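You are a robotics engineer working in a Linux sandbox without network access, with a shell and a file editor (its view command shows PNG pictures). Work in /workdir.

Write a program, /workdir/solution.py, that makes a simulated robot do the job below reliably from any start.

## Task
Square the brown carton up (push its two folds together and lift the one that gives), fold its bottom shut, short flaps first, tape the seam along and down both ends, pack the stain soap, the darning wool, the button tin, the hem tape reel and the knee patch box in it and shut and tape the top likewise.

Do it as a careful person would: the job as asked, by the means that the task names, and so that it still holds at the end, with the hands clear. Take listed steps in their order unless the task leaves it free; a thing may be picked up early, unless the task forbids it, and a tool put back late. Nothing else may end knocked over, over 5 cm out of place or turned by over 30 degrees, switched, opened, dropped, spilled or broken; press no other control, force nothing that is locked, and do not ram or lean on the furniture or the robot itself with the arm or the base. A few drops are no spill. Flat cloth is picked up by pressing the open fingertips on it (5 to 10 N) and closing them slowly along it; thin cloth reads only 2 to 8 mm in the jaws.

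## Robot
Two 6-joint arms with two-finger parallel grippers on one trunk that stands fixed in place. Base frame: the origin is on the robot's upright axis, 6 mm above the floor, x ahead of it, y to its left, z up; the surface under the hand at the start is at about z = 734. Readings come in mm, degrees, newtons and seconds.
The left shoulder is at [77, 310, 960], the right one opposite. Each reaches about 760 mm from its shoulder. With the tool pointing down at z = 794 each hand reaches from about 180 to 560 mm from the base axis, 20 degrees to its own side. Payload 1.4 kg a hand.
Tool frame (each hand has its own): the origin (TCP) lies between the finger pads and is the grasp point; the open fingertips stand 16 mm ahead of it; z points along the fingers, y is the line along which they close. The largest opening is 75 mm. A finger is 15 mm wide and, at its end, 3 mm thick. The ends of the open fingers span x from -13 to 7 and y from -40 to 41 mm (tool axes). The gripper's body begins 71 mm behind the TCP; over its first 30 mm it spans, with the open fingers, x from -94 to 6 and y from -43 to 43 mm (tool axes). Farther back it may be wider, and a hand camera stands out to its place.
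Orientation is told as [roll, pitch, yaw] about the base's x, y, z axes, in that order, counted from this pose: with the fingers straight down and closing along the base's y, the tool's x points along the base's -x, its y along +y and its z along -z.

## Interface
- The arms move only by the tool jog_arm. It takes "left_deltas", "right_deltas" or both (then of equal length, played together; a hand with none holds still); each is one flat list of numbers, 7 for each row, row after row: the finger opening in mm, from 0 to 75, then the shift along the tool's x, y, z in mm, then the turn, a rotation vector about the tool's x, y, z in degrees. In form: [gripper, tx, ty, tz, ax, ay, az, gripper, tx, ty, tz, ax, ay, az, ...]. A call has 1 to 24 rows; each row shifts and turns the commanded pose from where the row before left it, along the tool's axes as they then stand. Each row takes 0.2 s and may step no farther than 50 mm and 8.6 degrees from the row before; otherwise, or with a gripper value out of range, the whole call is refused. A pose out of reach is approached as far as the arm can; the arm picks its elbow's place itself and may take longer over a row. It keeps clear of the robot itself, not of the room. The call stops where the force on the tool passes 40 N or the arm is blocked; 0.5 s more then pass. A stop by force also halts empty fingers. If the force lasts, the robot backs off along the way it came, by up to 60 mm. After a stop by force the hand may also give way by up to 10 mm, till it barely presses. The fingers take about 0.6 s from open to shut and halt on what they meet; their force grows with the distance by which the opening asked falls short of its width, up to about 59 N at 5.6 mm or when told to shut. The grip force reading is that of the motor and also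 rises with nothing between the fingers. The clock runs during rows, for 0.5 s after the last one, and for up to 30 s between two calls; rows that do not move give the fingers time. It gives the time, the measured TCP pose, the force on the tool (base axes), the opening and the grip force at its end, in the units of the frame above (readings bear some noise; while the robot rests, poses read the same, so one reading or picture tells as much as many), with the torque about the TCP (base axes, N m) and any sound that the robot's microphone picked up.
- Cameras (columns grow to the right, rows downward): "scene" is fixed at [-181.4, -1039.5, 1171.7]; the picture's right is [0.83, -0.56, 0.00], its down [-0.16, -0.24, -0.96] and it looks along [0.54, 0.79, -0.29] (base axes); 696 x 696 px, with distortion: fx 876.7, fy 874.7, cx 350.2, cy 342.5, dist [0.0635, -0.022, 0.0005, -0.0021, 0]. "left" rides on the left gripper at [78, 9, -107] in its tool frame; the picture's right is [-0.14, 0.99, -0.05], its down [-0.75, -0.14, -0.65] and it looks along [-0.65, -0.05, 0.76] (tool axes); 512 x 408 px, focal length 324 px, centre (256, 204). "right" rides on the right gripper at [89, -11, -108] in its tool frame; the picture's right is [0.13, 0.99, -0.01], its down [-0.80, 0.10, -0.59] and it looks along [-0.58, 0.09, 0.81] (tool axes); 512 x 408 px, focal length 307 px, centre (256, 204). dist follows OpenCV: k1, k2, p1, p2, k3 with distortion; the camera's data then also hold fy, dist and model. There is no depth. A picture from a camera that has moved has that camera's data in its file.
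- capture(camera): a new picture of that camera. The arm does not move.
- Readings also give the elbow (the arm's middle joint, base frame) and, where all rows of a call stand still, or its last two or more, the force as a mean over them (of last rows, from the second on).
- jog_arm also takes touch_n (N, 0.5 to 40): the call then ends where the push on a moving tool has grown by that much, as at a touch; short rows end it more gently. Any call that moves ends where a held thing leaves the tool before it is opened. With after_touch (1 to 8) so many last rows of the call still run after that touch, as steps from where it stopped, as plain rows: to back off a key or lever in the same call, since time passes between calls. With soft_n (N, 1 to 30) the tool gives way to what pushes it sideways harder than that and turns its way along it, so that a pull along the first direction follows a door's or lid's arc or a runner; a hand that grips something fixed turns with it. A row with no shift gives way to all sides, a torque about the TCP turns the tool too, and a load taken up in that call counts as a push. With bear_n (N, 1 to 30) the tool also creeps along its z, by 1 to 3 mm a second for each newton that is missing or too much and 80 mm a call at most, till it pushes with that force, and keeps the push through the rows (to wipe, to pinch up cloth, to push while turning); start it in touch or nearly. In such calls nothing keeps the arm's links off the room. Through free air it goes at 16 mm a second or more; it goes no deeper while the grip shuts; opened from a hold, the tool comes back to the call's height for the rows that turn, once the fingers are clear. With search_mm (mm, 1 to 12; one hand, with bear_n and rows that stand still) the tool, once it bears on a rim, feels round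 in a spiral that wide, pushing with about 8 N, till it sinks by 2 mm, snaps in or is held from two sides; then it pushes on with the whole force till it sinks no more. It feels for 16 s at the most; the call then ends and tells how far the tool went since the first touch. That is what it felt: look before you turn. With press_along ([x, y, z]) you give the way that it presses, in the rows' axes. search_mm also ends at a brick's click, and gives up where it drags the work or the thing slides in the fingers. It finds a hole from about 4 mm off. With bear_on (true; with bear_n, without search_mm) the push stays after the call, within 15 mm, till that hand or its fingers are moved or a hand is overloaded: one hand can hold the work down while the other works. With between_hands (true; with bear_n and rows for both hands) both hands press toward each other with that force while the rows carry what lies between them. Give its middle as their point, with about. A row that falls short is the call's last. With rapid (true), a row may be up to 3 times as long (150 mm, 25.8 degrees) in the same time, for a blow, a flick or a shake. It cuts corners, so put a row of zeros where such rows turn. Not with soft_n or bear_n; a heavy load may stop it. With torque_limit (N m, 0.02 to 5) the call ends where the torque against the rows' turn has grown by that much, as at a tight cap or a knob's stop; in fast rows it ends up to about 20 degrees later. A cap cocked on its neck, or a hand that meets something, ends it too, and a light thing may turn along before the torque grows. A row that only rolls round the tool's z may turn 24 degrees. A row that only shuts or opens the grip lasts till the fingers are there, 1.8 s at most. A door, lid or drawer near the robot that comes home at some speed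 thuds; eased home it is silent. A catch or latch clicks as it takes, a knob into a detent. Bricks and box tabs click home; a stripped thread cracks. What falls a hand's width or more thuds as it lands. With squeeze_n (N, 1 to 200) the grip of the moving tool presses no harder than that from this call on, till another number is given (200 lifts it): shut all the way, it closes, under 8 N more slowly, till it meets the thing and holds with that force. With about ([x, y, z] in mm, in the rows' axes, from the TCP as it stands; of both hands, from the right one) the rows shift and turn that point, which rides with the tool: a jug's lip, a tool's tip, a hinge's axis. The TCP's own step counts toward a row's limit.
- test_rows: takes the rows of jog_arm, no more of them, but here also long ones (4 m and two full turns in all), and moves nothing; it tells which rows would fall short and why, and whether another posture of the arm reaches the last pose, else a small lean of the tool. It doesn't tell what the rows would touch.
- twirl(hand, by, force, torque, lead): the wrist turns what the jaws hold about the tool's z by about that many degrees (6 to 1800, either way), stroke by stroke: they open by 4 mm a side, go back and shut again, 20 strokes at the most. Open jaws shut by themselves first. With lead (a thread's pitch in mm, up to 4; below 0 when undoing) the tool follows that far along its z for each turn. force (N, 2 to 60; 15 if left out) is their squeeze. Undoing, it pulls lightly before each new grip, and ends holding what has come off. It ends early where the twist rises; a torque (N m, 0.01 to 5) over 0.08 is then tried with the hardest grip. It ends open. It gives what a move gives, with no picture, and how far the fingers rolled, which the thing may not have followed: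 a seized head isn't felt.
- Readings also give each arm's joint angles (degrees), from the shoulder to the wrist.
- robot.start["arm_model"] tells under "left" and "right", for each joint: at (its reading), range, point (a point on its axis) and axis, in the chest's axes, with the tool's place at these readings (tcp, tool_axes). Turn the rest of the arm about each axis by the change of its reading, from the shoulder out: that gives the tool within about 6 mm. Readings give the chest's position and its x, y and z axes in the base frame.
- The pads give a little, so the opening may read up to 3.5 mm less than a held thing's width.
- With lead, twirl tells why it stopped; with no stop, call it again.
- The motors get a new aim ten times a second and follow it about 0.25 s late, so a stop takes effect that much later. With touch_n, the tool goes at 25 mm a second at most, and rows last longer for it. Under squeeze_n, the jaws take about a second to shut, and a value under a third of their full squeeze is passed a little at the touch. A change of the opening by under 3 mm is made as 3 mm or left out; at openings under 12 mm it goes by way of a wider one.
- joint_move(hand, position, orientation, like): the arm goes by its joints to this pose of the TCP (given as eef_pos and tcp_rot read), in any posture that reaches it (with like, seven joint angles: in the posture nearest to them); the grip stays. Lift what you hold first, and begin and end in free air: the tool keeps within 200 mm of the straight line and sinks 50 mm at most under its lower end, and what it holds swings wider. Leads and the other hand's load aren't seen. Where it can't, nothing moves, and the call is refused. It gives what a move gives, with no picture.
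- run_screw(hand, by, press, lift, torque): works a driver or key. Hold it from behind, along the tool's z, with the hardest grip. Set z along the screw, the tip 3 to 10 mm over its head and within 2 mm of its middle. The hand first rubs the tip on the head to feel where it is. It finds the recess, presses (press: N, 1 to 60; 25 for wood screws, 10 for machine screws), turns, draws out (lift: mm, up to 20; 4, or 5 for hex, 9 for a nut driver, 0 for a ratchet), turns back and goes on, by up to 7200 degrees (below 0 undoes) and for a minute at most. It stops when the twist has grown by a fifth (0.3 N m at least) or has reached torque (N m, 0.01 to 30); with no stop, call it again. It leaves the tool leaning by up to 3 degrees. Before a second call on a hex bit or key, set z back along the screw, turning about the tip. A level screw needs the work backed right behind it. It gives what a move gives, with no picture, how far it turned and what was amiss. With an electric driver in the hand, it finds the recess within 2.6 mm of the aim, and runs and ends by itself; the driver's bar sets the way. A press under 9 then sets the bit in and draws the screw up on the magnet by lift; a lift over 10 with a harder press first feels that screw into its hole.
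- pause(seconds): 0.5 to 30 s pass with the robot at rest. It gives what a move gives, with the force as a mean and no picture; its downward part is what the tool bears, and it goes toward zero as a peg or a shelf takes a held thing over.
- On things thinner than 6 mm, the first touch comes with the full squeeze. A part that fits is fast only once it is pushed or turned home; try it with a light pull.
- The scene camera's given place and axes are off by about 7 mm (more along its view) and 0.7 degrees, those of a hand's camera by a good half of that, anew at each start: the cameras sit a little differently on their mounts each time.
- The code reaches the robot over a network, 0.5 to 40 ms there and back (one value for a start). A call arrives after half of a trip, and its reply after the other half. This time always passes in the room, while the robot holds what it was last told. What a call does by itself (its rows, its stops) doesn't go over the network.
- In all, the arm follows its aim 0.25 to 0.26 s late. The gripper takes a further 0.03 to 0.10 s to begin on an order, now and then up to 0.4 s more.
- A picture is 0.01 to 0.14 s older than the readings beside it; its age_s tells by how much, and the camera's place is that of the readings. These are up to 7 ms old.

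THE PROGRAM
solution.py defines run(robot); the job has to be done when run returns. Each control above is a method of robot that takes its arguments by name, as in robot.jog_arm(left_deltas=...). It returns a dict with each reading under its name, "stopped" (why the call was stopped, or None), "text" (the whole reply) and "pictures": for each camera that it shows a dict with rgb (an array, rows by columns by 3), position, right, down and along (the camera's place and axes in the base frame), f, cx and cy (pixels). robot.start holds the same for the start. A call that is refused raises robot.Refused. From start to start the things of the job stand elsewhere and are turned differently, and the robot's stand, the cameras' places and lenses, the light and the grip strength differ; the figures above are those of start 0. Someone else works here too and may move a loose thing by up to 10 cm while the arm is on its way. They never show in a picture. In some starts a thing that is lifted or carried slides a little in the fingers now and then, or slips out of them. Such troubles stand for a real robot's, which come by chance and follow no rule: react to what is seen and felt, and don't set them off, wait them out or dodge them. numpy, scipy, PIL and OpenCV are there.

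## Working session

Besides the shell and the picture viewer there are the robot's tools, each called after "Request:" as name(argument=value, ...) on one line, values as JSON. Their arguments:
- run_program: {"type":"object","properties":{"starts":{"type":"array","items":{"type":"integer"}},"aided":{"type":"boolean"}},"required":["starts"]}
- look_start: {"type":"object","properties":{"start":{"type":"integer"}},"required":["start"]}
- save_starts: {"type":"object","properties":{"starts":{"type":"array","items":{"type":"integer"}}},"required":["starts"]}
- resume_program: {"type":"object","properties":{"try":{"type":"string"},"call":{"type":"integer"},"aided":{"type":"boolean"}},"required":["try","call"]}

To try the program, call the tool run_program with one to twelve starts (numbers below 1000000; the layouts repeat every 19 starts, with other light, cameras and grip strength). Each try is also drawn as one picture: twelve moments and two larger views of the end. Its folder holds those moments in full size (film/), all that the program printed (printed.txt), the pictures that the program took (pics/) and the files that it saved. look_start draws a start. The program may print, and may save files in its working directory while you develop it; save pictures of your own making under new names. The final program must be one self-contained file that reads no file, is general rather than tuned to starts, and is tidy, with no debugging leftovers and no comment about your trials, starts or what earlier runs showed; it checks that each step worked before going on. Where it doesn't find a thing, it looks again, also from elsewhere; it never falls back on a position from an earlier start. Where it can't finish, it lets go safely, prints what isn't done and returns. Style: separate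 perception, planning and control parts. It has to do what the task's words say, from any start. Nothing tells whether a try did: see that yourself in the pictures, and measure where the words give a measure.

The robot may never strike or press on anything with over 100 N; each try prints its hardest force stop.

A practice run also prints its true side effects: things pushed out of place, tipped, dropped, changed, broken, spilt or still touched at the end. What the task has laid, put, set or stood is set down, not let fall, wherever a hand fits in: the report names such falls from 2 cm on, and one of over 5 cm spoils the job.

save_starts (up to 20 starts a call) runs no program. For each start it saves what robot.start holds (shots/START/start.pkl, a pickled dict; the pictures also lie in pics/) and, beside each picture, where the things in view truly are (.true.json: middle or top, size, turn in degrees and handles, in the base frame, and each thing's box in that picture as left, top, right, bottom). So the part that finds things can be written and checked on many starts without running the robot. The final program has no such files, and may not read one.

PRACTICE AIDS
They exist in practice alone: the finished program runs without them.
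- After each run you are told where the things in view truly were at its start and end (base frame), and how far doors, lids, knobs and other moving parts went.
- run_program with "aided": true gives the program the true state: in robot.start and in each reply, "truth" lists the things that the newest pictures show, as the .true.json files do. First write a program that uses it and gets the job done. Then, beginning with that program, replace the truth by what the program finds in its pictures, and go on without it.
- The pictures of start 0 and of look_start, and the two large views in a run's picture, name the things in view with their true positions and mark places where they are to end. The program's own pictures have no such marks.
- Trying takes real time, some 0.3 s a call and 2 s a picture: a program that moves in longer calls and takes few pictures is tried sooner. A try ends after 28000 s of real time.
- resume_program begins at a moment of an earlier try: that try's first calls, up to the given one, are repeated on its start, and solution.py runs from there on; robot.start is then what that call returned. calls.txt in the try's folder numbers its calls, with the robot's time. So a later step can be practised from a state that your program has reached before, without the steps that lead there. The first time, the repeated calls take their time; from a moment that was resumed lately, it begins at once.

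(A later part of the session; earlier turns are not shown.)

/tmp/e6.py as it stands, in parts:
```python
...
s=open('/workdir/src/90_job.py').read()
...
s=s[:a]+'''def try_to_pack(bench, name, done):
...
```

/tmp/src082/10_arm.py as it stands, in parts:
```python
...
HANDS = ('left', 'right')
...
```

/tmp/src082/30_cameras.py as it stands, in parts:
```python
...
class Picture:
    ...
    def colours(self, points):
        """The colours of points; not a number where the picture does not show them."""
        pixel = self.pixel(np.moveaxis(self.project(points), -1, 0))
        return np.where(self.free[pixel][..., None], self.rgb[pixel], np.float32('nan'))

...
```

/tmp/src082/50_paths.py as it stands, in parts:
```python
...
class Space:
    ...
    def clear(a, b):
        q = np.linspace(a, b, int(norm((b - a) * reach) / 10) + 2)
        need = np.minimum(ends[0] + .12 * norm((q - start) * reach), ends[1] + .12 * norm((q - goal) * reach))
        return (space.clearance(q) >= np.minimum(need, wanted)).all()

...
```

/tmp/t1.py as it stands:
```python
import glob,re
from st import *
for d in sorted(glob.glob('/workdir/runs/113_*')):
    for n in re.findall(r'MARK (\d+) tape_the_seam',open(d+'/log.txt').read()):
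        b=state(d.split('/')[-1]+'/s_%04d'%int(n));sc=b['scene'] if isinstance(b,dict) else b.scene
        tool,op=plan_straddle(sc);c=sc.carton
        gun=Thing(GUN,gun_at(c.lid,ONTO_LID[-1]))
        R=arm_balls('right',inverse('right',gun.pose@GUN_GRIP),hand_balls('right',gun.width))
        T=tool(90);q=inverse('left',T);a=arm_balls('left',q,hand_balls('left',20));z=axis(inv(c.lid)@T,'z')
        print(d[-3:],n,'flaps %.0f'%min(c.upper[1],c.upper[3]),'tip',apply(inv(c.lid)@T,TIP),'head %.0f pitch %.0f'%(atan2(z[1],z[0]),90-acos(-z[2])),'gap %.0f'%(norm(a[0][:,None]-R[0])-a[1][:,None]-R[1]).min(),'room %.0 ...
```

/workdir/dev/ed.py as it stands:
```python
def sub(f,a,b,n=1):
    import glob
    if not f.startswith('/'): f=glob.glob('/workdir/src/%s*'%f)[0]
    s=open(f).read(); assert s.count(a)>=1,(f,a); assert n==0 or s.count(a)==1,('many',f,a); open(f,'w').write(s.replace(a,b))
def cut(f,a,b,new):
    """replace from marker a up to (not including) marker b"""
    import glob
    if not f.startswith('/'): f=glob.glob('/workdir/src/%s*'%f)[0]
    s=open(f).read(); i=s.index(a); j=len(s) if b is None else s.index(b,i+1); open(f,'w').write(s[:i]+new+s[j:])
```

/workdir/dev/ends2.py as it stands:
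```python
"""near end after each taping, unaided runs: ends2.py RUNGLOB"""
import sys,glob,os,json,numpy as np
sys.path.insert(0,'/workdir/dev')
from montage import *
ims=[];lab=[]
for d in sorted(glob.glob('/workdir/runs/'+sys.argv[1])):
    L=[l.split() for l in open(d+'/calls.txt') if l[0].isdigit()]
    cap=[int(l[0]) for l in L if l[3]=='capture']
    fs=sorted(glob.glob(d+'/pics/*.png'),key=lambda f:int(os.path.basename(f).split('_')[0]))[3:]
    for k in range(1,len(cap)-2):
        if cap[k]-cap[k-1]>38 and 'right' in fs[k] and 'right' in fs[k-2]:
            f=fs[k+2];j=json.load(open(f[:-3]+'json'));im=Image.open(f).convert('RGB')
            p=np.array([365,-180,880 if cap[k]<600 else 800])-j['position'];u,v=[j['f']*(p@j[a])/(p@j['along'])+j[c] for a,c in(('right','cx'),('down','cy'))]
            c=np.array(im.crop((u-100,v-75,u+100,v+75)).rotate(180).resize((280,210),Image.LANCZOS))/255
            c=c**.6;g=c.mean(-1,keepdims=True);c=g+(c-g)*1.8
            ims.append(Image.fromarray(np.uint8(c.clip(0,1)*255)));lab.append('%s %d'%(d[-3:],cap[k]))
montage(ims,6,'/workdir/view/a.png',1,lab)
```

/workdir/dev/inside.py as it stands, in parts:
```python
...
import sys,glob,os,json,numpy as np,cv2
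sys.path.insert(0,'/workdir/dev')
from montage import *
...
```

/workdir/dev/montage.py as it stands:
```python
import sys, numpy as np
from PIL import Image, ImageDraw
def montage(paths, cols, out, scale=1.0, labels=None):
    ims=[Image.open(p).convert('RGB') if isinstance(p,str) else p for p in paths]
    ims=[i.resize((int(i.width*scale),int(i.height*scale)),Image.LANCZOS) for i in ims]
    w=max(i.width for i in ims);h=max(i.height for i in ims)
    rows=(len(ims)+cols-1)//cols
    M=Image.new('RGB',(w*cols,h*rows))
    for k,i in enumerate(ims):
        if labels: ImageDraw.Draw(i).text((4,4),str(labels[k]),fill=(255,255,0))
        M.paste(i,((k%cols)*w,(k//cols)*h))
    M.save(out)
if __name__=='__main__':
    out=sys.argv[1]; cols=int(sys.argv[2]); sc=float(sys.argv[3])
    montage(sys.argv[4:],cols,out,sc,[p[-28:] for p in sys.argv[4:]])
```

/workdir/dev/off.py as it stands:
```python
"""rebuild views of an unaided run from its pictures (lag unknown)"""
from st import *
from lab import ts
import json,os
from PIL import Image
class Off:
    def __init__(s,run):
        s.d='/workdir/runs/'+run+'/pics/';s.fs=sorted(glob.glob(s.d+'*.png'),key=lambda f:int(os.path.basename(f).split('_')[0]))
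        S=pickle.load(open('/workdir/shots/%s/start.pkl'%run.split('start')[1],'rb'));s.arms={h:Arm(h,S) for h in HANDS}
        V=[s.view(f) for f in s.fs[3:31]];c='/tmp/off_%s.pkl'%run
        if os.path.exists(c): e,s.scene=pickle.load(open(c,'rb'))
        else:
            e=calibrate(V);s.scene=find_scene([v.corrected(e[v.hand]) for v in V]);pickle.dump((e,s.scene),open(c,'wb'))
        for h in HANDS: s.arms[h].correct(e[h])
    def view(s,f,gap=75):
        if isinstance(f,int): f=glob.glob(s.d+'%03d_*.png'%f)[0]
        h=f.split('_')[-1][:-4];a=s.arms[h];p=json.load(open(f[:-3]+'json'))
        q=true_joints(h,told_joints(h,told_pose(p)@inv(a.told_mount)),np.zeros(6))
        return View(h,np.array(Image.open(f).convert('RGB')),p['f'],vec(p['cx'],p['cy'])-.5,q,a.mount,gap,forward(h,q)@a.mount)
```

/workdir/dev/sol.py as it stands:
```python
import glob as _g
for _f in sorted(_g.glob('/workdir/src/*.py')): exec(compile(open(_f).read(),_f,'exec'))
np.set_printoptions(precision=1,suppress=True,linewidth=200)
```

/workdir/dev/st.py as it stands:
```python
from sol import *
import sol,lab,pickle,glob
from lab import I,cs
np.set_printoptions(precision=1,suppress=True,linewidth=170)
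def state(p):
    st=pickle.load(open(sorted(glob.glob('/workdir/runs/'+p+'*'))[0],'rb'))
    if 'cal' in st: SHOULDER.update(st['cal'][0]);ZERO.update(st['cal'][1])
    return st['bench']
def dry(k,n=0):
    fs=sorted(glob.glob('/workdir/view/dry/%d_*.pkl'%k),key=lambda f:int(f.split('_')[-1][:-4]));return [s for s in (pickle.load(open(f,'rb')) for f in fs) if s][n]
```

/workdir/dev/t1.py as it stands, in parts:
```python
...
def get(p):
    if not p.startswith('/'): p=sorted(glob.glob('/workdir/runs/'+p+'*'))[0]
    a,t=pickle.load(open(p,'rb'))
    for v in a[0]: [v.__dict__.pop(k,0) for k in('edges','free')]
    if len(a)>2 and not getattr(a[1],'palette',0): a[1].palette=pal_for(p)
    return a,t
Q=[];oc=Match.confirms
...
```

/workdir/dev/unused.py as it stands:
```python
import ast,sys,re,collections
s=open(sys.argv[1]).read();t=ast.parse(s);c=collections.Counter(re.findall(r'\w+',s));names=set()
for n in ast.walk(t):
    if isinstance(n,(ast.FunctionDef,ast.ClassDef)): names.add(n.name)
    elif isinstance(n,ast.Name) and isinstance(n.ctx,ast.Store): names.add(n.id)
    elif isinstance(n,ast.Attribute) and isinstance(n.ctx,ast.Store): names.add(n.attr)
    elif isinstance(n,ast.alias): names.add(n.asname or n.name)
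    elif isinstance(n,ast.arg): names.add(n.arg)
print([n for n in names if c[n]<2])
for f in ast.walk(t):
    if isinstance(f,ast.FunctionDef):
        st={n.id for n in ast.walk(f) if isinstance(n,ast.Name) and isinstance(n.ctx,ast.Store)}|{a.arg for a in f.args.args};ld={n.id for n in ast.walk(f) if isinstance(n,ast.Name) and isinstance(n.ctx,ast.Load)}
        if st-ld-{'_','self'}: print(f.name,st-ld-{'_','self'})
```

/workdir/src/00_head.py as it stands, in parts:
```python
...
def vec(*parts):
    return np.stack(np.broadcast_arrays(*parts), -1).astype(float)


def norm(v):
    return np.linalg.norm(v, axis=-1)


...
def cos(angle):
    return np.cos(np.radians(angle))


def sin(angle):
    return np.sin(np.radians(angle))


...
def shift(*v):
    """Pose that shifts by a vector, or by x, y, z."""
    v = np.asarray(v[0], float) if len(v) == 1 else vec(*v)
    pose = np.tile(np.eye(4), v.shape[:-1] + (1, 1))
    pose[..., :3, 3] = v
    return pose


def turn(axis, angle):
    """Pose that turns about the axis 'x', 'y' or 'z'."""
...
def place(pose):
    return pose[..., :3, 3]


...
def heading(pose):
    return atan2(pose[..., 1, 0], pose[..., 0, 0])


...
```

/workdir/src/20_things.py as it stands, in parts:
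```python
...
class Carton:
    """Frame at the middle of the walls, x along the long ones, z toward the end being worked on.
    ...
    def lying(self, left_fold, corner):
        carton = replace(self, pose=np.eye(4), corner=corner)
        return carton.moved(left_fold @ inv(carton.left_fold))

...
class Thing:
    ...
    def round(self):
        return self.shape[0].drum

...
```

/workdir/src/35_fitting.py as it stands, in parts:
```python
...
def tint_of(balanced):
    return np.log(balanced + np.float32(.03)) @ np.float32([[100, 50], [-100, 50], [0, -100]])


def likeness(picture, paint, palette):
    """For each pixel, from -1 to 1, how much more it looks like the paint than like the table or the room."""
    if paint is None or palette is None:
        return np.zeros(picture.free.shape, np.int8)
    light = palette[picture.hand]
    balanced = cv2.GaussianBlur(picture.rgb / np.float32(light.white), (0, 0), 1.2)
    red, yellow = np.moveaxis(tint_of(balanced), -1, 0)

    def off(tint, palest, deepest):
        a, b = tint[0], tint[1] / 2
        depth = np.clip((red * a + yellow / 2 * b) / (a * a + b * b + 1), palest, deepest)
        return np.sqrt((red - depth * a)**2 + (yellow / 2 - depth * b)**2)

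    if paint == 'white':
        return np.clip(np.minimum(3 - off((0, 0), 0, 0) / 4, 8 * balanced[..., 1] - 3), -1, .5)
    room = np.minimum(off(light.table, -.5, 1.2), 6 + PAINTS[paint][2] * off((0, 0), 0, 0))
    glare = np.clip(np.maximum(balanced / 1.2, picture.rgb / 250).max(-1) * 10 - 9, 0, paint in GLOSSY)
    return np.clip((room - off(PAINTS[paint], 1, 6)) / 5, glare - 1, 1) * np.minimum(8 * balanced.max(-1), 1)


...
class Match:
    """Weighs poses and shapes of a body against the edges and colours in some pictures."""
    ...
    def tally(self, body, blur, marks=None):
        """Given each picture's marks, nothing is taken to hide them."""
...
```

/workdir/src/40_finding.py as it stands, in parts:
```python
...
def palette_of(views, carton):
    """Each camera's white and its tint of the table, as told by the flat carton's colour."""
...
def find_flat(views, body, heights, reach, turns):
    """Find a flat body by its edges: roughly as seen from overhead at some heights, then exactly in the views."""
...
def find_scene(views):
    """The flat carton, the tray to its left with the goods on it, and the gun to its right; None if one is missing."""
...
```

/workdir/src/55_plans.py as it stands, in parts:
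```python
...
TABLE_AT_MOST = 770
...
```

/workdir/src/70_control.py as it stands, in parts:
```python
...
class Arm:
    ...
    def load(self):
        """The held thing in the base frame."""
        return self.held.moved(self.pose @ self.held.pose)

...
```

View /workdir/view/a.png

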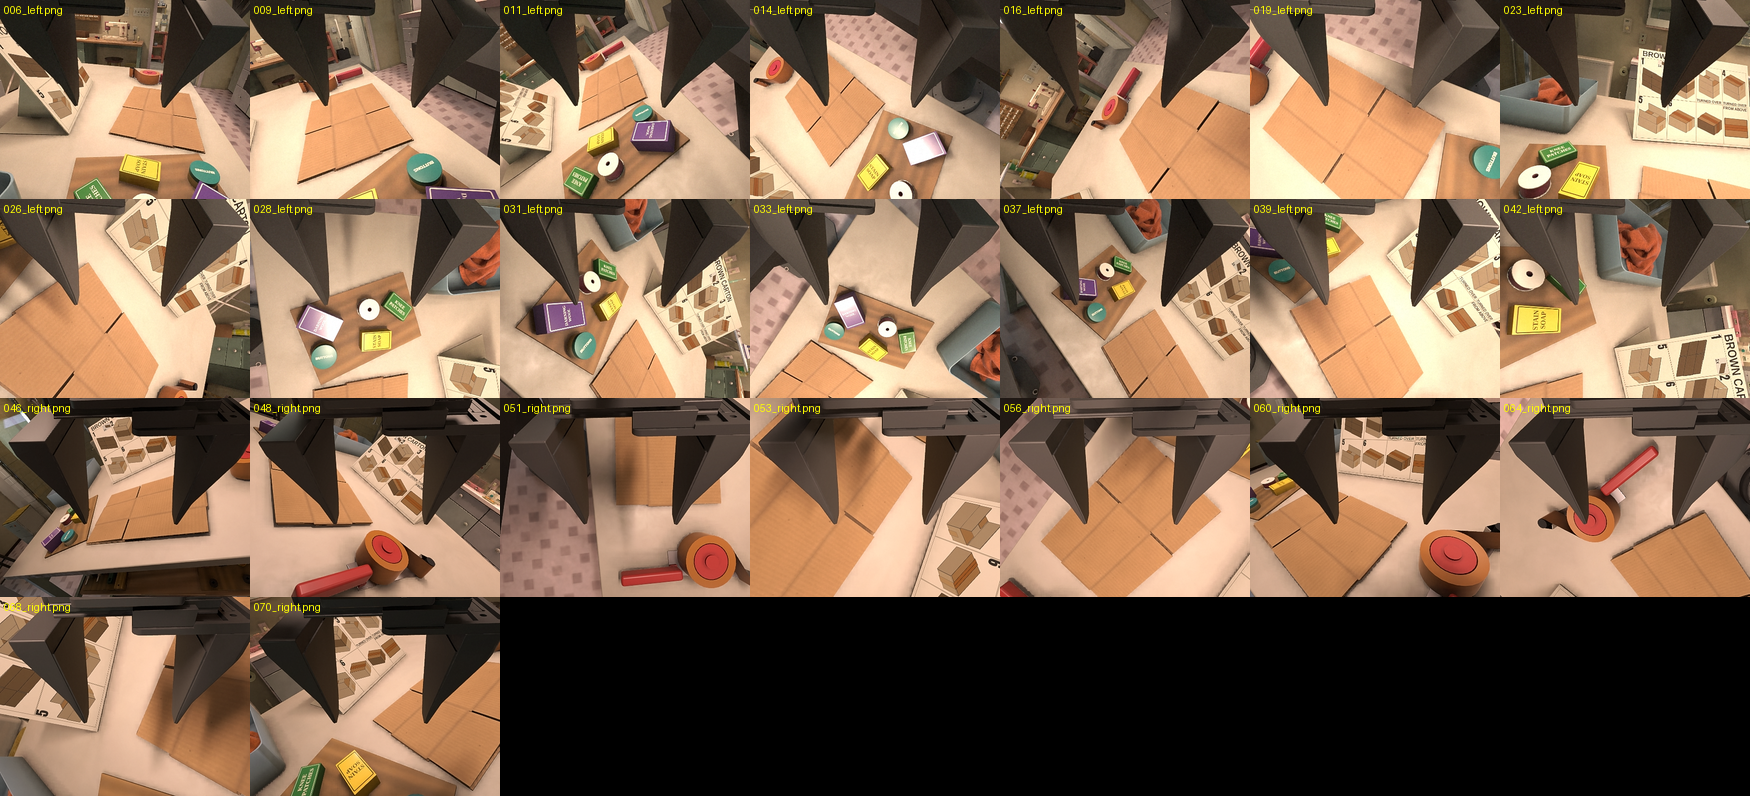

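Request:
save_starts(starts=[272])

```text
shots/272: start.pkl, pics/000_scene.true.json, pics/000_right.true.json, pics/000_left.true.json
```

```bash
cd /workdir && cat > /tmp/f1.py <<'EOF'
from off import *
import time
oc=Match.confirms
def c(s,b,share=.52):
    r=oc(s,b,share);h,l,p,a=np.ravel(s.tally(b,1.5))
    print('  ',b.name,place(b.pose).round(),'y%d'%heading(b.pose),'hit %.2f len %d paint %.2f'%(h/(l+1e-9),l,p/(a+1e-9)),r,[v.hand[0] for v in s.pictures][:6],flush=True);return r
Match.confirms=c
t=time.time();o=Off('125_start272');print(o.scene,time.time()-t)
e,_=pickle.load(open('/tmp/off_125_start272.pkl','rb'));print(e)
EOF
dev/py /tmp/f1.py
```

```text
   carton [ 490. -131.  753.] y-83 hit 0.80 len 13593 paint 0.00 True ['l', 'l', 'l', 'l', 'l', 'l']
   tray [453. 198. 746.] y25 hit 0.83 len 7924 paint 0.00 True ['l', 'l', 'l', 'l', 'l', 'l']
   tape gun [ 559. -441.  770.] y10 hit 0.75 len 4071 paint 0.97 True ['r', 'r', 'r', 'r', 'l']
   stain soap [481. 166. 764.] y5 hit 0.77 len 1448 paint 0.33 True ['l', 'l', 'l', 'l', 'l']
   darning wool [348. 203. 770.] y-20 hit 0.75 len 1520 paint 0.21 True ['l', 'l', 'l', 'l', 'l']
   button tin [363. 128. 765.] y25 hit 0.73 len 995 paint 0.70 True ['l', 'l', 'l', 'l', 'l']
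   hem tape reel [453. 241. 764.] y25 hit 0.78 len 953 paint -0.76 False ['l', 'l', 'l', 'l', 'l']
   hem tape reel [454. 240. 762.] y25 hit 0.83 len 952 paint -0.81 False ['l', 'l', 'l', 'l', 'l']
   hem tape reel [454. 240. 764.] y24 hit 0.70 len 735 paint -0.43 False ['l', 'l', 'r', 'l', 'r', 'r']
   hem tape reel [455. 240. 762.] y25 hit 0.72 len 725 paint -0.49 False ['l', 'l', 'r', 'l', 'r', 'r']
None 12.281128644943237
{'left': array([ 0.5,  0.2, -0.9, -4.9, -1. , -1. , -2.6,  0.6,  0.9, -0.1, -0.3, -0.2,  0.3,  0.1, -1.7]), 'right': array([-0.4,  0. ,  0.3,  2.1,  0.8, -2.6,  4.7,  4.5,  2.3,  0. , -0.7, -0.9, -0.3, -0.1,  1.7])}
```

```bash
cd /workdir && cat > /tmp/f2.py <<'EOF'
from off import *
o=Off('125_start272');V=[o.view(f) for f in o.fs[3:31]]
flat = Carton(np.eye(4)).lying(shift(470, 25, 0) @ turn('z', -90), 2)
carton = find_flat(V, flat, TABLE_AT_MOST - vec(12, 21, 30), (150, 250), np.arange(-44, 45, 4))
P=palette_of(V,carton);print(P)
ring=np.arange(0,360,30)
for f,v in zip(o.fs[3:31],V):
    out=[]
    for sp in (vec(453+13*cos(ring),241+13*sin(ring),778),vec(481+22*cos(ring),166+13*sin(ring),778),vec(348+24*cos(ring),203+15*sin(ring),790),vec(490+60*cos(ring),-131+60*sin(ring),756)):
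        c=np.nanmedian(v.colours(sp),0);out.append('%s t%s'%(c.round(),tint_of(c/P[v.hand].white).round()))
    if 'nan' not in out[0]: print(f[-13:-4],*out)
EOF
dev/py /tmp/f2.py 2>&1 | grep -v Warn | grep -v nanmedian
```

```text
{'left': Light(white=array([268.9, 225.8, 203.1]), table=array([-7. ,  3.3])), 'right': Light(white=array([228.3, 186.3, 159.2]), table=array([-0.5,  0.6]))}
/011_left [255. 254. 228.] t[-17.  -8.] [255. 242.  96.] t[-12.  72.] [142.  92. 144.] t[ 25. -40.] [238. 165. 113.] t[18. 35.]
/014_left [255. 255. 238.] t[-17. -12.] [255. 245. 100.] t[-13.  69.] [254. 254. 254.] t[-17. -19.] [239. 166. 111.] t[18. 37.]
/023_left [254. 255. 227.] t[-17.  -8.] [255. 248.  83.] t[-14.  87.] [nan nan nan] t[nan nan] [nan nan nan] t[nan nan]
/028_left [255. 254. 239.] t[-17. -13.] [255. 250. 116.] t[-15.  56.] [241. 208. 210.] t[ -3. -13.] [nan nan nan] t[nan nan]
/031_left [255. 255. 220.] t[-17.  -4.] [255. 242. 106.] t[-12.  63.] [134.  86. 134.] t[ 25. -39.] [234. 163. 109.] t[18. 37.]
/033_left [254. 254. 244.] t[-17. -15.] [255. 252.  90.] t[-16.  81.] [238. 204. 214.] t[ -2. -16.] [239. 166. 112.] t[18. 37.]
/037_left [255. 228. 193.] t[-6.  3.] [255. 208.  70.] t[ 3. 95.] [110.  67. 115.] t[ 30. -45.] [208. 146.  98.] t[17. 37.]
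/042_left [252. 222. 188.] t[-5.  4.] [255. 234.  88.] t[-8. 78.] [nan nan nan] t[nan nan] [nan nan nan] t[nan nan]
046_right [253. 215. 186.] t[-4. -3.] [nan nan nan] t[nan nan] [140.  96. 112.] t[ 17. -22.] [201. 137.  88.] t[17. 35.]
060_right [255. 218. 189.] t[-5. -4.] [254. 198.  60.] t[  4. 100.] [nan nan nan] t[nan nan] [200. 136.  86.] t[18. 38.]
073_right [230. 196. 168.] t[-4. -3.] [240. 181.  50.] t[  8. 111.] [98. 53. 99.] t[ 38. -54.] [190. 128.  81.] t[18. 38.]
084_right [254. 230. 200.] t[-10.  -6.] [254. 207.  58.] t[  0. 106.] [nan nan nan] t[nan nan] [209. 142.  90.] t[18. 37.]
```

```bash
cd /workdir && python3 - <<'EOF'
import sys
sys.path.insert(0,'/workdir/dev')
from ed import *
sub('35','''def likeness(picture, paint, palette):''','''def white_balanced(rgb, white):
    """A channel that is overexposed is taken to be no weaker than the others."""
    balanced = rgb / np.float32(white)
    return np.where(rgb > 246, balanced.max(-1, keepdims=True), balanced)


def likeness(picture, paint, palette):''')
sub('35',"cv2.GaussianBlur(picture.rgb / np.float32(light.white), (0, 0), 1.2)","cv2.GaussianBlur(white_balanced(picture.rgb, light.white), (0, 0), 1.2)")
EOF
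rm /tmp/off_125_start272.pkl; dev/py /tmp/f1.py; cat dev/t1.py; sed -n 1,62p src/30_cameras.py; ls runs/122_start250/d_* | sed 's/.*d_[0-9]*_//' | sort | uniq -c
```

```text
   carton [ 490. -131.  753.] y-83 hit 0.80 len 13593 paint 0.00 True ['l', 'l', 'l', 'l', 'l', 'l']
   tray [453. 198. 746.] y25 hit 0.83 len 7924 paint 0.00 True ['l', 'l', 'l', 'l', 'l', 'l']
   tape gun [ 559. -441.  770.] y10 hit 0.75 len 4071 paint 0.97 True ['r', 'r', 'r', 'r', 'l']
   stain soap [481. 166. 764.] y5 hit 0.77 len 1448 paint 0.84 True ['l', 'l', 'l', 'l', 'l']
   darning wool [348. 203. 770.] y-20 hit 0.75 len 1520 paint 0.25 True ['l', 'l', 'l', 'l', 'l']
   button tin [363. 128. 765.] y25 hit 0.73 len 995 paint 0.63 True ['l', 'l', 'l', 'l', 'l']
   hem tape reel [453. 241. 764.] y25 hit 0.78 len 953 paint 0.42 True ['l', 'l', 'l', 'l', 'l']
   knee patch box [530. 254. 760.] y-29 hit 0.74 len 998 paint 0.76 True ['l', 'l', 'l', 'l', 'l']
<sol.Scene object at 0x7fc8b9342a50> 14.065974235534668
{'left': array([ 0.5,  0.2, -0.9, -4.9, -1. , -1. , -2.6,  0.6,  0.9, -0.1, -0.3, -0.2,  0.3,  0.1, -1.7]), 'right': array([-0.4,  0. ,  0.3,  2.1,  0.8, -2.6,  4.7,  4.5,  2.3,  0. , -0.7, -0.9, -0.3, -0.1,  1.7])}
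"""offline test of finders: dev/py dev/t1.py PATTERN"""
from ov import *
import sol
def pal_for(p):
    k=p.split('start')[1].split('/')[0];f='/tmp/pal%s.pkl'%k
    if not os.path.exists(f):
        (V,),S=load('*start%s/d_*_find_scene'%k);pickle.dump(palette_of(V,S.carton),open(f,'wb'))
    return pickle.load(open(f,'rb'))
def get(p):
    if not p.startswith('/'): p=sorted(glob.glob('/workdir/runs/'+p+'*'))[0]
    a,t=pickle.load(open(p,'rb'))
    for v in a[0]: [v.__dict__.pop(k,0) for k in('edges','free')]
    if len(a)>2 and not getattr(a[1],'palette',0): a[1].palette=pal_for(p)
    return a,t
Q=[];oc=Match.confirms
def conf(s,b,*m):
    h,l,p,a=np.ravel(s.tally(b,1.5));ok=oc(s,b,*m);Q.append((b,'%d%%/%d c%d%s'%(100*h/(l+1),l,100*p/(a+1),'' if ok else ' REJ')));return ok
Match.confirms=conf
def diff(f,t):
    if isinstance(f,Carton):
        t=like(t,f);return '%s y%.0f sq%.0f%+.0f u%s%s'%(I(place(f.pose)-place(t.pose)),wrap(heading(f.pose)-heading(t.pose)),t.corner,f.corner-t.corner,I(t.upper),I(np.r_[f.upper]-t.upper))
    return f.name.split()[-1]+I(place(f.pose)-place(t.pose))+('' if SHAPES[f.name][0].drum else 'y%.0f'%wrap(heading(f.pose)-heading(t.pose),180))
if __name__=='__main__':
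  for pat in sys.argv[1:]:
    for p in sorted(glob.glob('/workdir/runs/'+pat+'*')):
        a,t=get(p);name=p.split('/')[-1][7:-4];Q.clear();t0=time.process_time();r=getattr(sol,name)(*a);tag='%s/%s %.1fs'%(p.split('/')[3].replace('_start',':'),p.split('/')[4][3:6],time.process_time()-t0)
        if name=='find_scene': print(tag,'; '.join(diff(b,t.carton if isinstance(b,Carton) else t.things[b.name]).split(' sq')[0]+' '+q for b,q in Q))
        elif isinstance(r,(bool,np.bool_)): print(tag,r,t,end='; ')
        else: print(tag,*(diff(b,t)+' '+q for b,q in Q[-1:]))
# ============================================================== perception: cameras

FINGER = np.array([(8, -1, 18), (-9, -1, 18), (8, 5, 18), (9, -2, -66), (-50, -2, -66), (9, 24, -60), (-50, 24, -60)])
RAIL = CORNERS * (52, 95, 10) + (-42, 0, -75)
SLANTS = 12


class Picture:
    """Has rgb, focal, centre, pose, and free: the pixels that show the room."""

    def project(self, points):
        """Columns and rows of points in the picture."""
        own = (points - place(self.pose)) @ self.pose[:3, :3]
        return self.centre + self.focal * own[..., :2] / np.maximum(own[..., 2:], 1)

    def rays(self, pixels):
        return unit(np.c_[(pixels - self.centre) / self.focal, np.ones(len(pixels))])

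    def pixel(self, spots):
        """Indices of the pixels nearest to columns and rows."""
        return tuple(np.int16(np.clip(spot + .5, 0, size - 1)) for spot, size in zip(spots[::-1], self.free.shape))

    def colours(self, points):
        """The colours of points; not a number where the picture does not show them."""
        pixel = self.pixel(np.moveaxis(self.project(points), -1, 0))
        return np.where(self.free[pixel][..., None], self.rgb[pixel], np.float32('nan'))

    def outline(self, points):
        return cv2.convexHull(np.int32(np.clip(self.project(points), -5000, 5000)))

    @cached_property
    def edges(self):
        """For each slant, the distance from each pixel to the nearest edge of about that slant, in quarter pixels."""
        smooth = cv2.GaussianBlur(np.log(self.rgb + np.float32(40)), (0, 0), 1)
        channels = cv2.transform(smooth, np.array([[1, 1, 1], [3, -3, 0], [1.2, 1.2, -2.4]]) / 3)
        dx, dy = cv2.Sobel(channels, -1, 1, 0), cv2.Sobel(channels, -1, 0, 1)
        xx, xy, yy = (np.einsum('ijk,ijk->ij', a, b) for a, b in ((dx, dx), (dx, dy), (dy, dy)))
        across = atan2(cv2.GaussianBlur(2 * xy, (0, 0), 1.5), cv2.GaussianBlur(xx - yy, (0, 0), 1.5)) / 2
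        strength = 1000 * np.sqrt(xx + yy)
        grain = max(np.percentile(strength[self.free], 30), 15)
        strength -= cv2.morphologyEx(cv2.blur(strength, (3, 3)), cv2.MORPH_OPEN, np.ones((7, 7))).clip(0, strength)
        ridges = cv2.Canny(np.int16(strength * cos(across)), np.int16(strength * sin(across)), 3 * grain, 5 * grain,
                           L2gradient=True)
        rows, columns = np.nonzero(ridges * self.free)
        distances = np.ones((SLANTS, *ridges.shape), np.uint8)
        for k, plain in enumerate(distances):
            like = np.abs(wrap(across[rows, columns] + 90 - 180 * k / SLANTS, 180)) < 15
            plain[rows[like], columns[like]] = 0
            plain[:] = np.minimum(cv2.distanceTransform(plain, cv2.DIST_L2, 3), 60) * 4
        return distances


@dataclass(eq=False)
class View(Picture):
    """A hand camera's picture, with the arm as it stood."""
    hand: str
    rgb: np.ndarray
    focal: float
    centre: np.ndarray
    joints: np.ndarray
    mount: np.ndarray
    opening: float
      1 calibrate.pkl
     24 find_carton.pkl
      9 find_held.pkl
      1 find_scene.pkl
     16 find_thing.pkl
     38 still_there.pkl
```

```bash
cd /workdir && cat > /tmp/f3.py <<'EOF'
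from t1 import *
import warnings,collections;warnings.simplefilter('ignore')
new=sol.white_balanced;old=lambda rgb,w: rgb/np.float32(w)
def scaled(V,g): return [replace(v,rgb=np.uint8(np.clip(v.rgb*g[v.hand],0,255))) for v in V]
for run in sys.argv[1:]:
    d='/workdir/runs/'+run
    (V,),S=get(glob.glob(d+'/d_*find_scene.pkl')[0]);P=palette_of(V,S.carton)
    for label,red in (('plain',0),('bright',248)):
        g={h:red/(P[h].white[0]/1.13) if red else 1. for h in HANDS};pal=palette_of(scaled(V,g),S.carton);n=collections.Counter();bad=[]
        for p in sorted(glob.glob(d+'/d_*')):
            name=p.split('/')[-1][7:-4]
            if name not in('find_thing','find_carton') or name=='find_carton' and not red: continue
            a,t=get(p);a=list(a);a[0]=scaled(a[0],g);a[1].palette=pal
            if name=='find_carton' and not(a[2][0].shut or int(p.split('/')[-1][2:6])%4==0): continue
            for tag,f in (('old',old),('new',new))[name=='find_carton':]:
                sol.white_balanced=f;Q.clear();r=getattr(sol,name)(*a)
                ok=r is not None and norm((place(r.pose)-place(t.pose))[:2])<16
                if ok and name=='find_carton' and min(t.upper)>85: ok=r.taped
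                n[tag,name[5:],bool(ok)]+=1
                if not ok: bad.append('%s %s %s %s'%(tag,p.split('/')[-1][2:6],t.name,'WRONG' if r else Q[0][1] if Q else ''))
        print(run,label,'g%.2f/%.2f'%tuple(g.values()),dict(n),bad,flush=True)
EOF
time (timeout 270 dev/py /tmp/f3.py 122_start250 122_start251 122_start235 > /tmp/a0 2>&1 & timeout 270 dev/py /tmp/f3.py 122_start252 122_start253 122_start247 > /tmp/a1 2>&1; wait); cat /tmp/a0 /tmp/a1
```

```text
214 279 flaps 52 tip [9.1 0.  0. ] head 164 pitch 28 gap 60 room 36
214 797 flaps 52 tip [ 9.2  0.  -0. ] head 165 pitch 28 gap 60 room 46
215 279 flaps 52 tip [11.7 -0.   0. ] head 166 pitch 28 gap 60 room 39
215 360 flaps 88 tip [-0.8  0.   0. ] head 170 pitch 23 gap 63 room 49
215 383 flaps 89 tip [ 2.3 -0.   0. ] head 170 pitch 23 gap 63 room 37
216 278 flaps 52 tip [10.9 -0.   0. ] head 166 pitch 28 gap 60 room 48
216 801 flaps 53 tip [10.7 -0.  -0. ] head 165 pitch 28 gap 60 room 47
217 286 flaps 52 tip [11.7  0.  -0. ] head 166 pitch 28 gap 60 room 48
217 809 flaps 52 tip [ 9.  0. -0.] head 165 pitch 28 gap 60 room 48
218 301 flaps 51 tip [ 9.9  0.  -0. ] head 166 pitch 28 gap 60 room 55
218 814 flaps 51 tip [ 9.9 -0.  -0. ] head 165 pitch 28 gap 60 room 53
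218 904 flaps 90 tip [-0.5 -0.   0. ] head 170 pitch 23 gap 63 room 47
219 282 flaps 52 tip [ 8.7  0.  -0. ] head 165 pitch 28 gap 60 room 48
219 793 flaps 52 tip [9.2 0.  0. ] head 165 pitch 28 gap 60 room 50
220 290 flaps 52 tip [10. -0.  0.] head 165 pitch 28 gap 60 room 45
220 826 flaps 52 tip [10.8  0.   0. ] head 165 pitch 28 gap 60 room 47
221 285 flaps 51 tip [ 9.5  0.  -0. ] head 165 pitch 28 gap 60 room 45
221 821 flaps 52 tip [10.  0.  0.] head 165 pitch 28 gap 60 room 48
222 280 flaps 52 tip [10.4 -0.  -0. ] head 165 pitch 28 gap 60 room 49
222 799 flaps 52 tip [10.5  0.   0. ] head 165 pitch 28 gap 60 room 50
223 291 flaps 52 tip [10.8  0.   0. ] head 168 pitch 28 gap 60 room 49
223 794 flaps 52 tip [11.5 -0.   0. ] head 166 pitch 28 gap 60 room 48
224 283 flaps 52 tip [11.  0.  0.] head 165 pitch 28 gap 60 room 46
224 898 flaps 52 tip [ 9.7 -0.   0. ] head 165 pitch 28 gap 60 room 50
225 283 flaps 51 tip [ 9.5 -0.  -0. ] head 165 pitch 28 gap 60 room 48
225 795 flaps 51 tip [10.2 -0.  -0. ] head 165 pitch 28 gap 60 room 45
Traceback (most recent call last):
  File "/tmp/f3.py", line 5, in <module>
    for run in sys.argv[1:]:
               ^^^
NameError: name 'sys' is not defined. Did you forget to import 'sys'?
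214 279 flaps 52 tip [9.1 0.  0. ] head 164 pitch 28 gap 60 room 36
214 797 flaps 52 tip [ 9.2  0.  -0. ] head 165 pitch 28 gap 60 room 46
215 279 flaps 52 tip [11.7 -0.   0. ] head 166 pitch 28 gap 60 room 39
215 360 flaps 88 tip [-0.8  0.   0. ] head 170 pitch 23 gap 63 room 49
215 383 flaps 89 tip [ 2.3 -0.   0. ] head 170 pitch 23 gap 63 room 37
216 278 flaps 52 tip [10.9 -0.   0. ] head 166 pitch 28 gap 60 room 48
216 801 flaps 53 tip [10.7 -0.  -0. ] head 165 pitch 28 gap 60 room 47
217 286 flaps 52 tip [11.7  0.  -0. ] head 166 pitch 28 gap 60 room 48
217 809 flaps 52 tip [ 9.  0. -0.] head 165 pitch 28 gap 60 room 48
218 301 flaps 51 tip [ 9.9  0.  -0. ] head 166 pitch 28 gap 60 room 55
218 814 flaps 51 tip [ 9.9 -0.  -0. ] head 165 pitch 28 gap 60 room 53
218 904 flaps 90 tip [-0.5 -0.   0. ] head 170 pitch 23 gap 63 room 47
219 282 flaps 52 tip [ 8.7  0.  -0. ] head 165 pitch 28 gap 60 room 48
219 793 flaps 52 tip [9.2 0.  0. ] head 165 pitch 28 gap 60 room 50
220 290 flaps 52 tip [10. -0.  0.] head 165 pitch 28 gap 60 room 45
220 826 flaps 52 tip [10.8  0.   0. ] head 165 pitch 28 gap 60 room 47
221 285 flaps 51 tip [ 9.5  0.  -0. ] head 165 pitch 28 gap 60 room 45
221 821 flaps 52 tip [10.  0.  0.] head 165 pitch 28 gap 60 room 48
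222 280 flaps 52 tip [10.4 -0.  -0. ] head 165 pitch 28 gap 60 room 49
222 799 flaps 52 tip [10.5  0.   0. ] head 165 pitch 28 gap 60 room 50
223 291 flaps 52 tip [10.8  0.   0. ] head 168 pitch 28 gap 60 room 49
223 794 flaps 52 tip [11.5 -0.   0. ] head 166 pitch 28 gap 60 room 48
224 283 flaps 52 tip [11.  0.  0.] head 165 pitch 28 gap 60 room 46
224 898 flaps 52 tip [ 9.7 -0.   0. ] head 165 pitch 28 gap 60 room 50
225 283 flaps 51 tip [ 9.5 -0.  -0. ] head 165 pitch 28 gap 60 room 48
225 795 flaps 51 tip [10.2 -0.  -0. ] head 165 pitch 28 gap 60 room 45
Traceback (most recent call last):
  File "/tmp/f3.py", line 5, in <module>
    for run in sys.argv[1:]:
               ^^^
NameError: name 'sys' is not defined. Did you forget to import 'sys'?
real	0m2.162s
user	0m3.874s
sys	0m0.236s
```

```bash
cd /workdir && python3 dev/ends2.py '125_*' && cp view/a.png view/near125.png
```

```text
(no output)
```

View /workdir/view/near125.png

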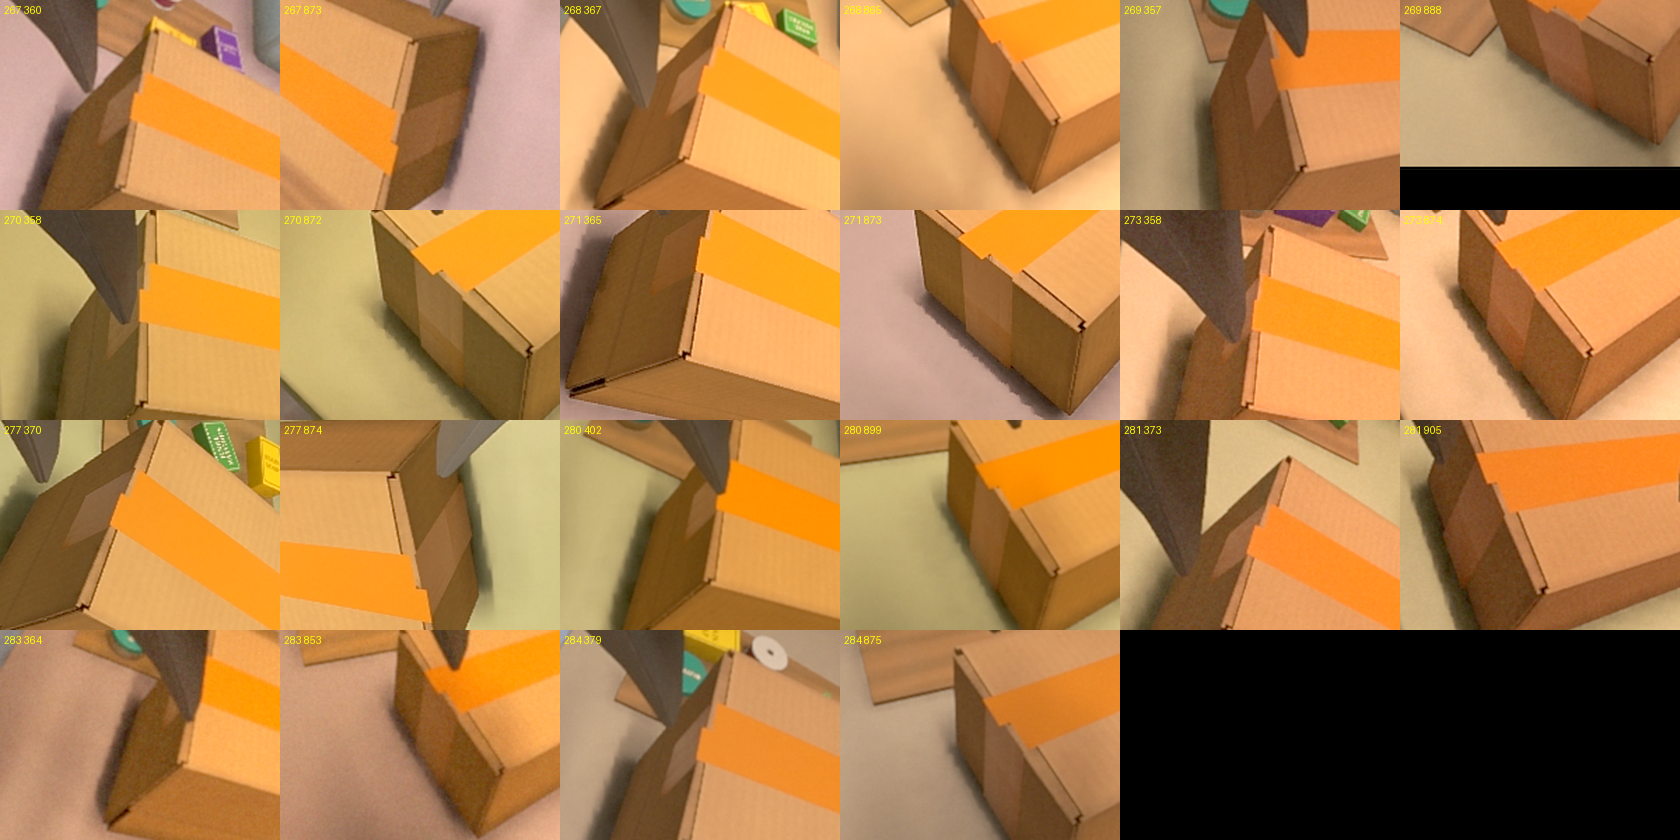

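```bash
cd /workdir && cp /tmp/f3.py dev/bright.py && time (timeout 240 dev/py dev/bright.py 122_start250 122_start251 122_start235 > /tmp/a0 2>&1 & timeout 240 dev/py dev/bright.py 122_start252 122_start253 122_start247 > /tmp/a1 2>&1; wait); cat /tmp/a0 /tmp/a1 | cut -c1-900
```

```text
122_start250 plain g1.00/1.00 {('old', 'thing', True): 16, ('new', 'thing', True): 16} []
122_start250 bright g1.61/1.31 {('old', 'thing', True): 15, ('new', 'thing', True): 15, ('new', 'carton', True): 3, ('new', 'carton', False): 1, ('old', 'thing', False): 1, ('new', 'thing', False): 1} ['new 0406 carton WRONG', 'old 0581 hem tape reel 60%/182 c0 REJ', 'new 0581 hem tape reel 60%/182 c0 REJ']
122_start251 plain g1.00/1.00 {('old', 'thing', True): 22, ('new', 'thing', True): 22, ('old', 'thing', False): 1, ('new', 'thing', False): 1} ['old 0638 hem tape reel 61%/188 c0 REJ', 'new 0638 hem tape reel 61%/188 c0 REJ']
122_start251 bright g1.80/1.47 {('old', 'thing', True): 21, ('new', 'thing', True): 21, ('new', 'carton', True): 9, ('new', 'carton', False): 1, ('old', 'thing', False): 2, ('new', 'thing', False): 2} ['new 0420 carton WRONG', 'old 0638 hem tape reel 26%/197 c0 REJ', 'new 0638 hem tape reel 26%/197 c0 REJ', 'old 0640 hem tape reel 50%/354 c0 REJ', 'new 0640 hem tape reel 50%/354 c0 REJ']
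122_start235 plain g1.00/1.00 {('old', 'thing', True): 17, ('new', 'thing', True): 17, ('old', 'thing', False): 1, ('new', 'thing', False): 1} ['old 0601 hem tape reel 48%/197 c0 REJ', 'new 0601 hem tape reel 48%/197 c0 REJ']
122_start235 bright g1.47/1.59 {('old', 'thing', True): 16, ('new', 'thing', True): 16, ('new', 'carton', True): 9, ('new', 'carton', False): 1, ('old', 'thing', False): 2, ('new', 'thing', False): 2} ['new 0404 carton WRONG', 'old 0601 hem tape reel 29%/199 c0 REJ', 'new 0601 hem tape reel 29%/199 c0 REJ', 'old 0603 hem tape reel 46%/397 c0 REJ', 'new 0603 hem tape reel 46%/397 c0 REJ']
122_start252 plain g1.00/1.00 {('old', 'thing', True): 17, ('new', 'thing', True): 17, ('old', 'thing', False): 1, ('new', 'thing', False): 1} ['old 0596 hem tape reel 49%/195 c0 REJ', 'new 0596 hem tape reel 49%/195 c0 REJ']
122_start252 bright g1.30/1.52 {('old', 'thing', True): 16, ('new', 'thing', True): 16, ('new', 'carton', True): 6, ('new', 'carton', False): 1, ('old', 'thing', False): 2, ('new', 'thing', False): 2} ['new 0402 carton WRONG', 'old 0596 hem tape reel 26%/197 c0 REJ', 'new 0596 hem tape reel 26%/197 c0 REJ', 'old 0598 hem tape reel 51%/384 c0 REJ', 'new 0598 hem tape reel 51%/384 c0 REJ']
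122_start253 plain g1.00/1.00 {('old', 'thing', True): 17, ('new', 'thing', True): 17} []
122_start253 bright g1.54/1.51 {('old', 'thing', True): 15, ('new', 'thing', True): 16, ('new', 'carton', True): 6, ('new', 'carton', False): 1, ('old', 'thing', False): 2, ('new', 'thing', False): 1} ['new 0408 carton WRONG', 'old 0579 hem tape reel 86%/277 c-45 REJ', 'old 0609 hem tape reel 51%/211 c0 REJ', 'new 0609 hem tape reel 51%/211 c0 REJ']
122_start247 plain g1.00/1.00 {('old', 'thing', True): 19, ('new', 'thing', True): 19} []
122_start247 bright g1.28/1.54 {('old', 'thing', True): 18, ('new', 'thing', True): 18, ('new', 'carton', True): 11, ('new', 'carton', False): 1, ('old', 'thing', False): 1, ('new', 'thing', False): 1} ['new 0481 carton WRONG', 'old 0686 hem tape reel 47%/198 c0 REJ', 'new 0686 hem tape reel 47%/198 c0 REJ']
real	1m12.224s
user	2m18.246s
sys	0m1.235s
```

```bash
cd /workdir && dev/build && awk 'length>120' solution.py | head; python3 dev/unused.py solution.py; wc solution.py; diff solution.py old/solution_124.py; cp solution.py old/solution_126.py
```

```text
[]
  2815  16572 132218 solution.py
682,687d681
< def white_balanced(rgb, white):
<     """A channel that is overexposed is taken to be no weaker than the others."""
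<     balanced = rgb / np.float32(white)
<     return np.where(rgb > 246, balanced.max(-1, keepdims=True), balanced)
< 
< 
693c687
<     balanced = cv2.GaussianBlur(white_balanced(picture.rgb, light.white), (0, 0), 1.2)
---
>     balanced = cv2.GaussianBlur(picture.rgb / np.float32(light.white), (0, 0), 1.2)
```

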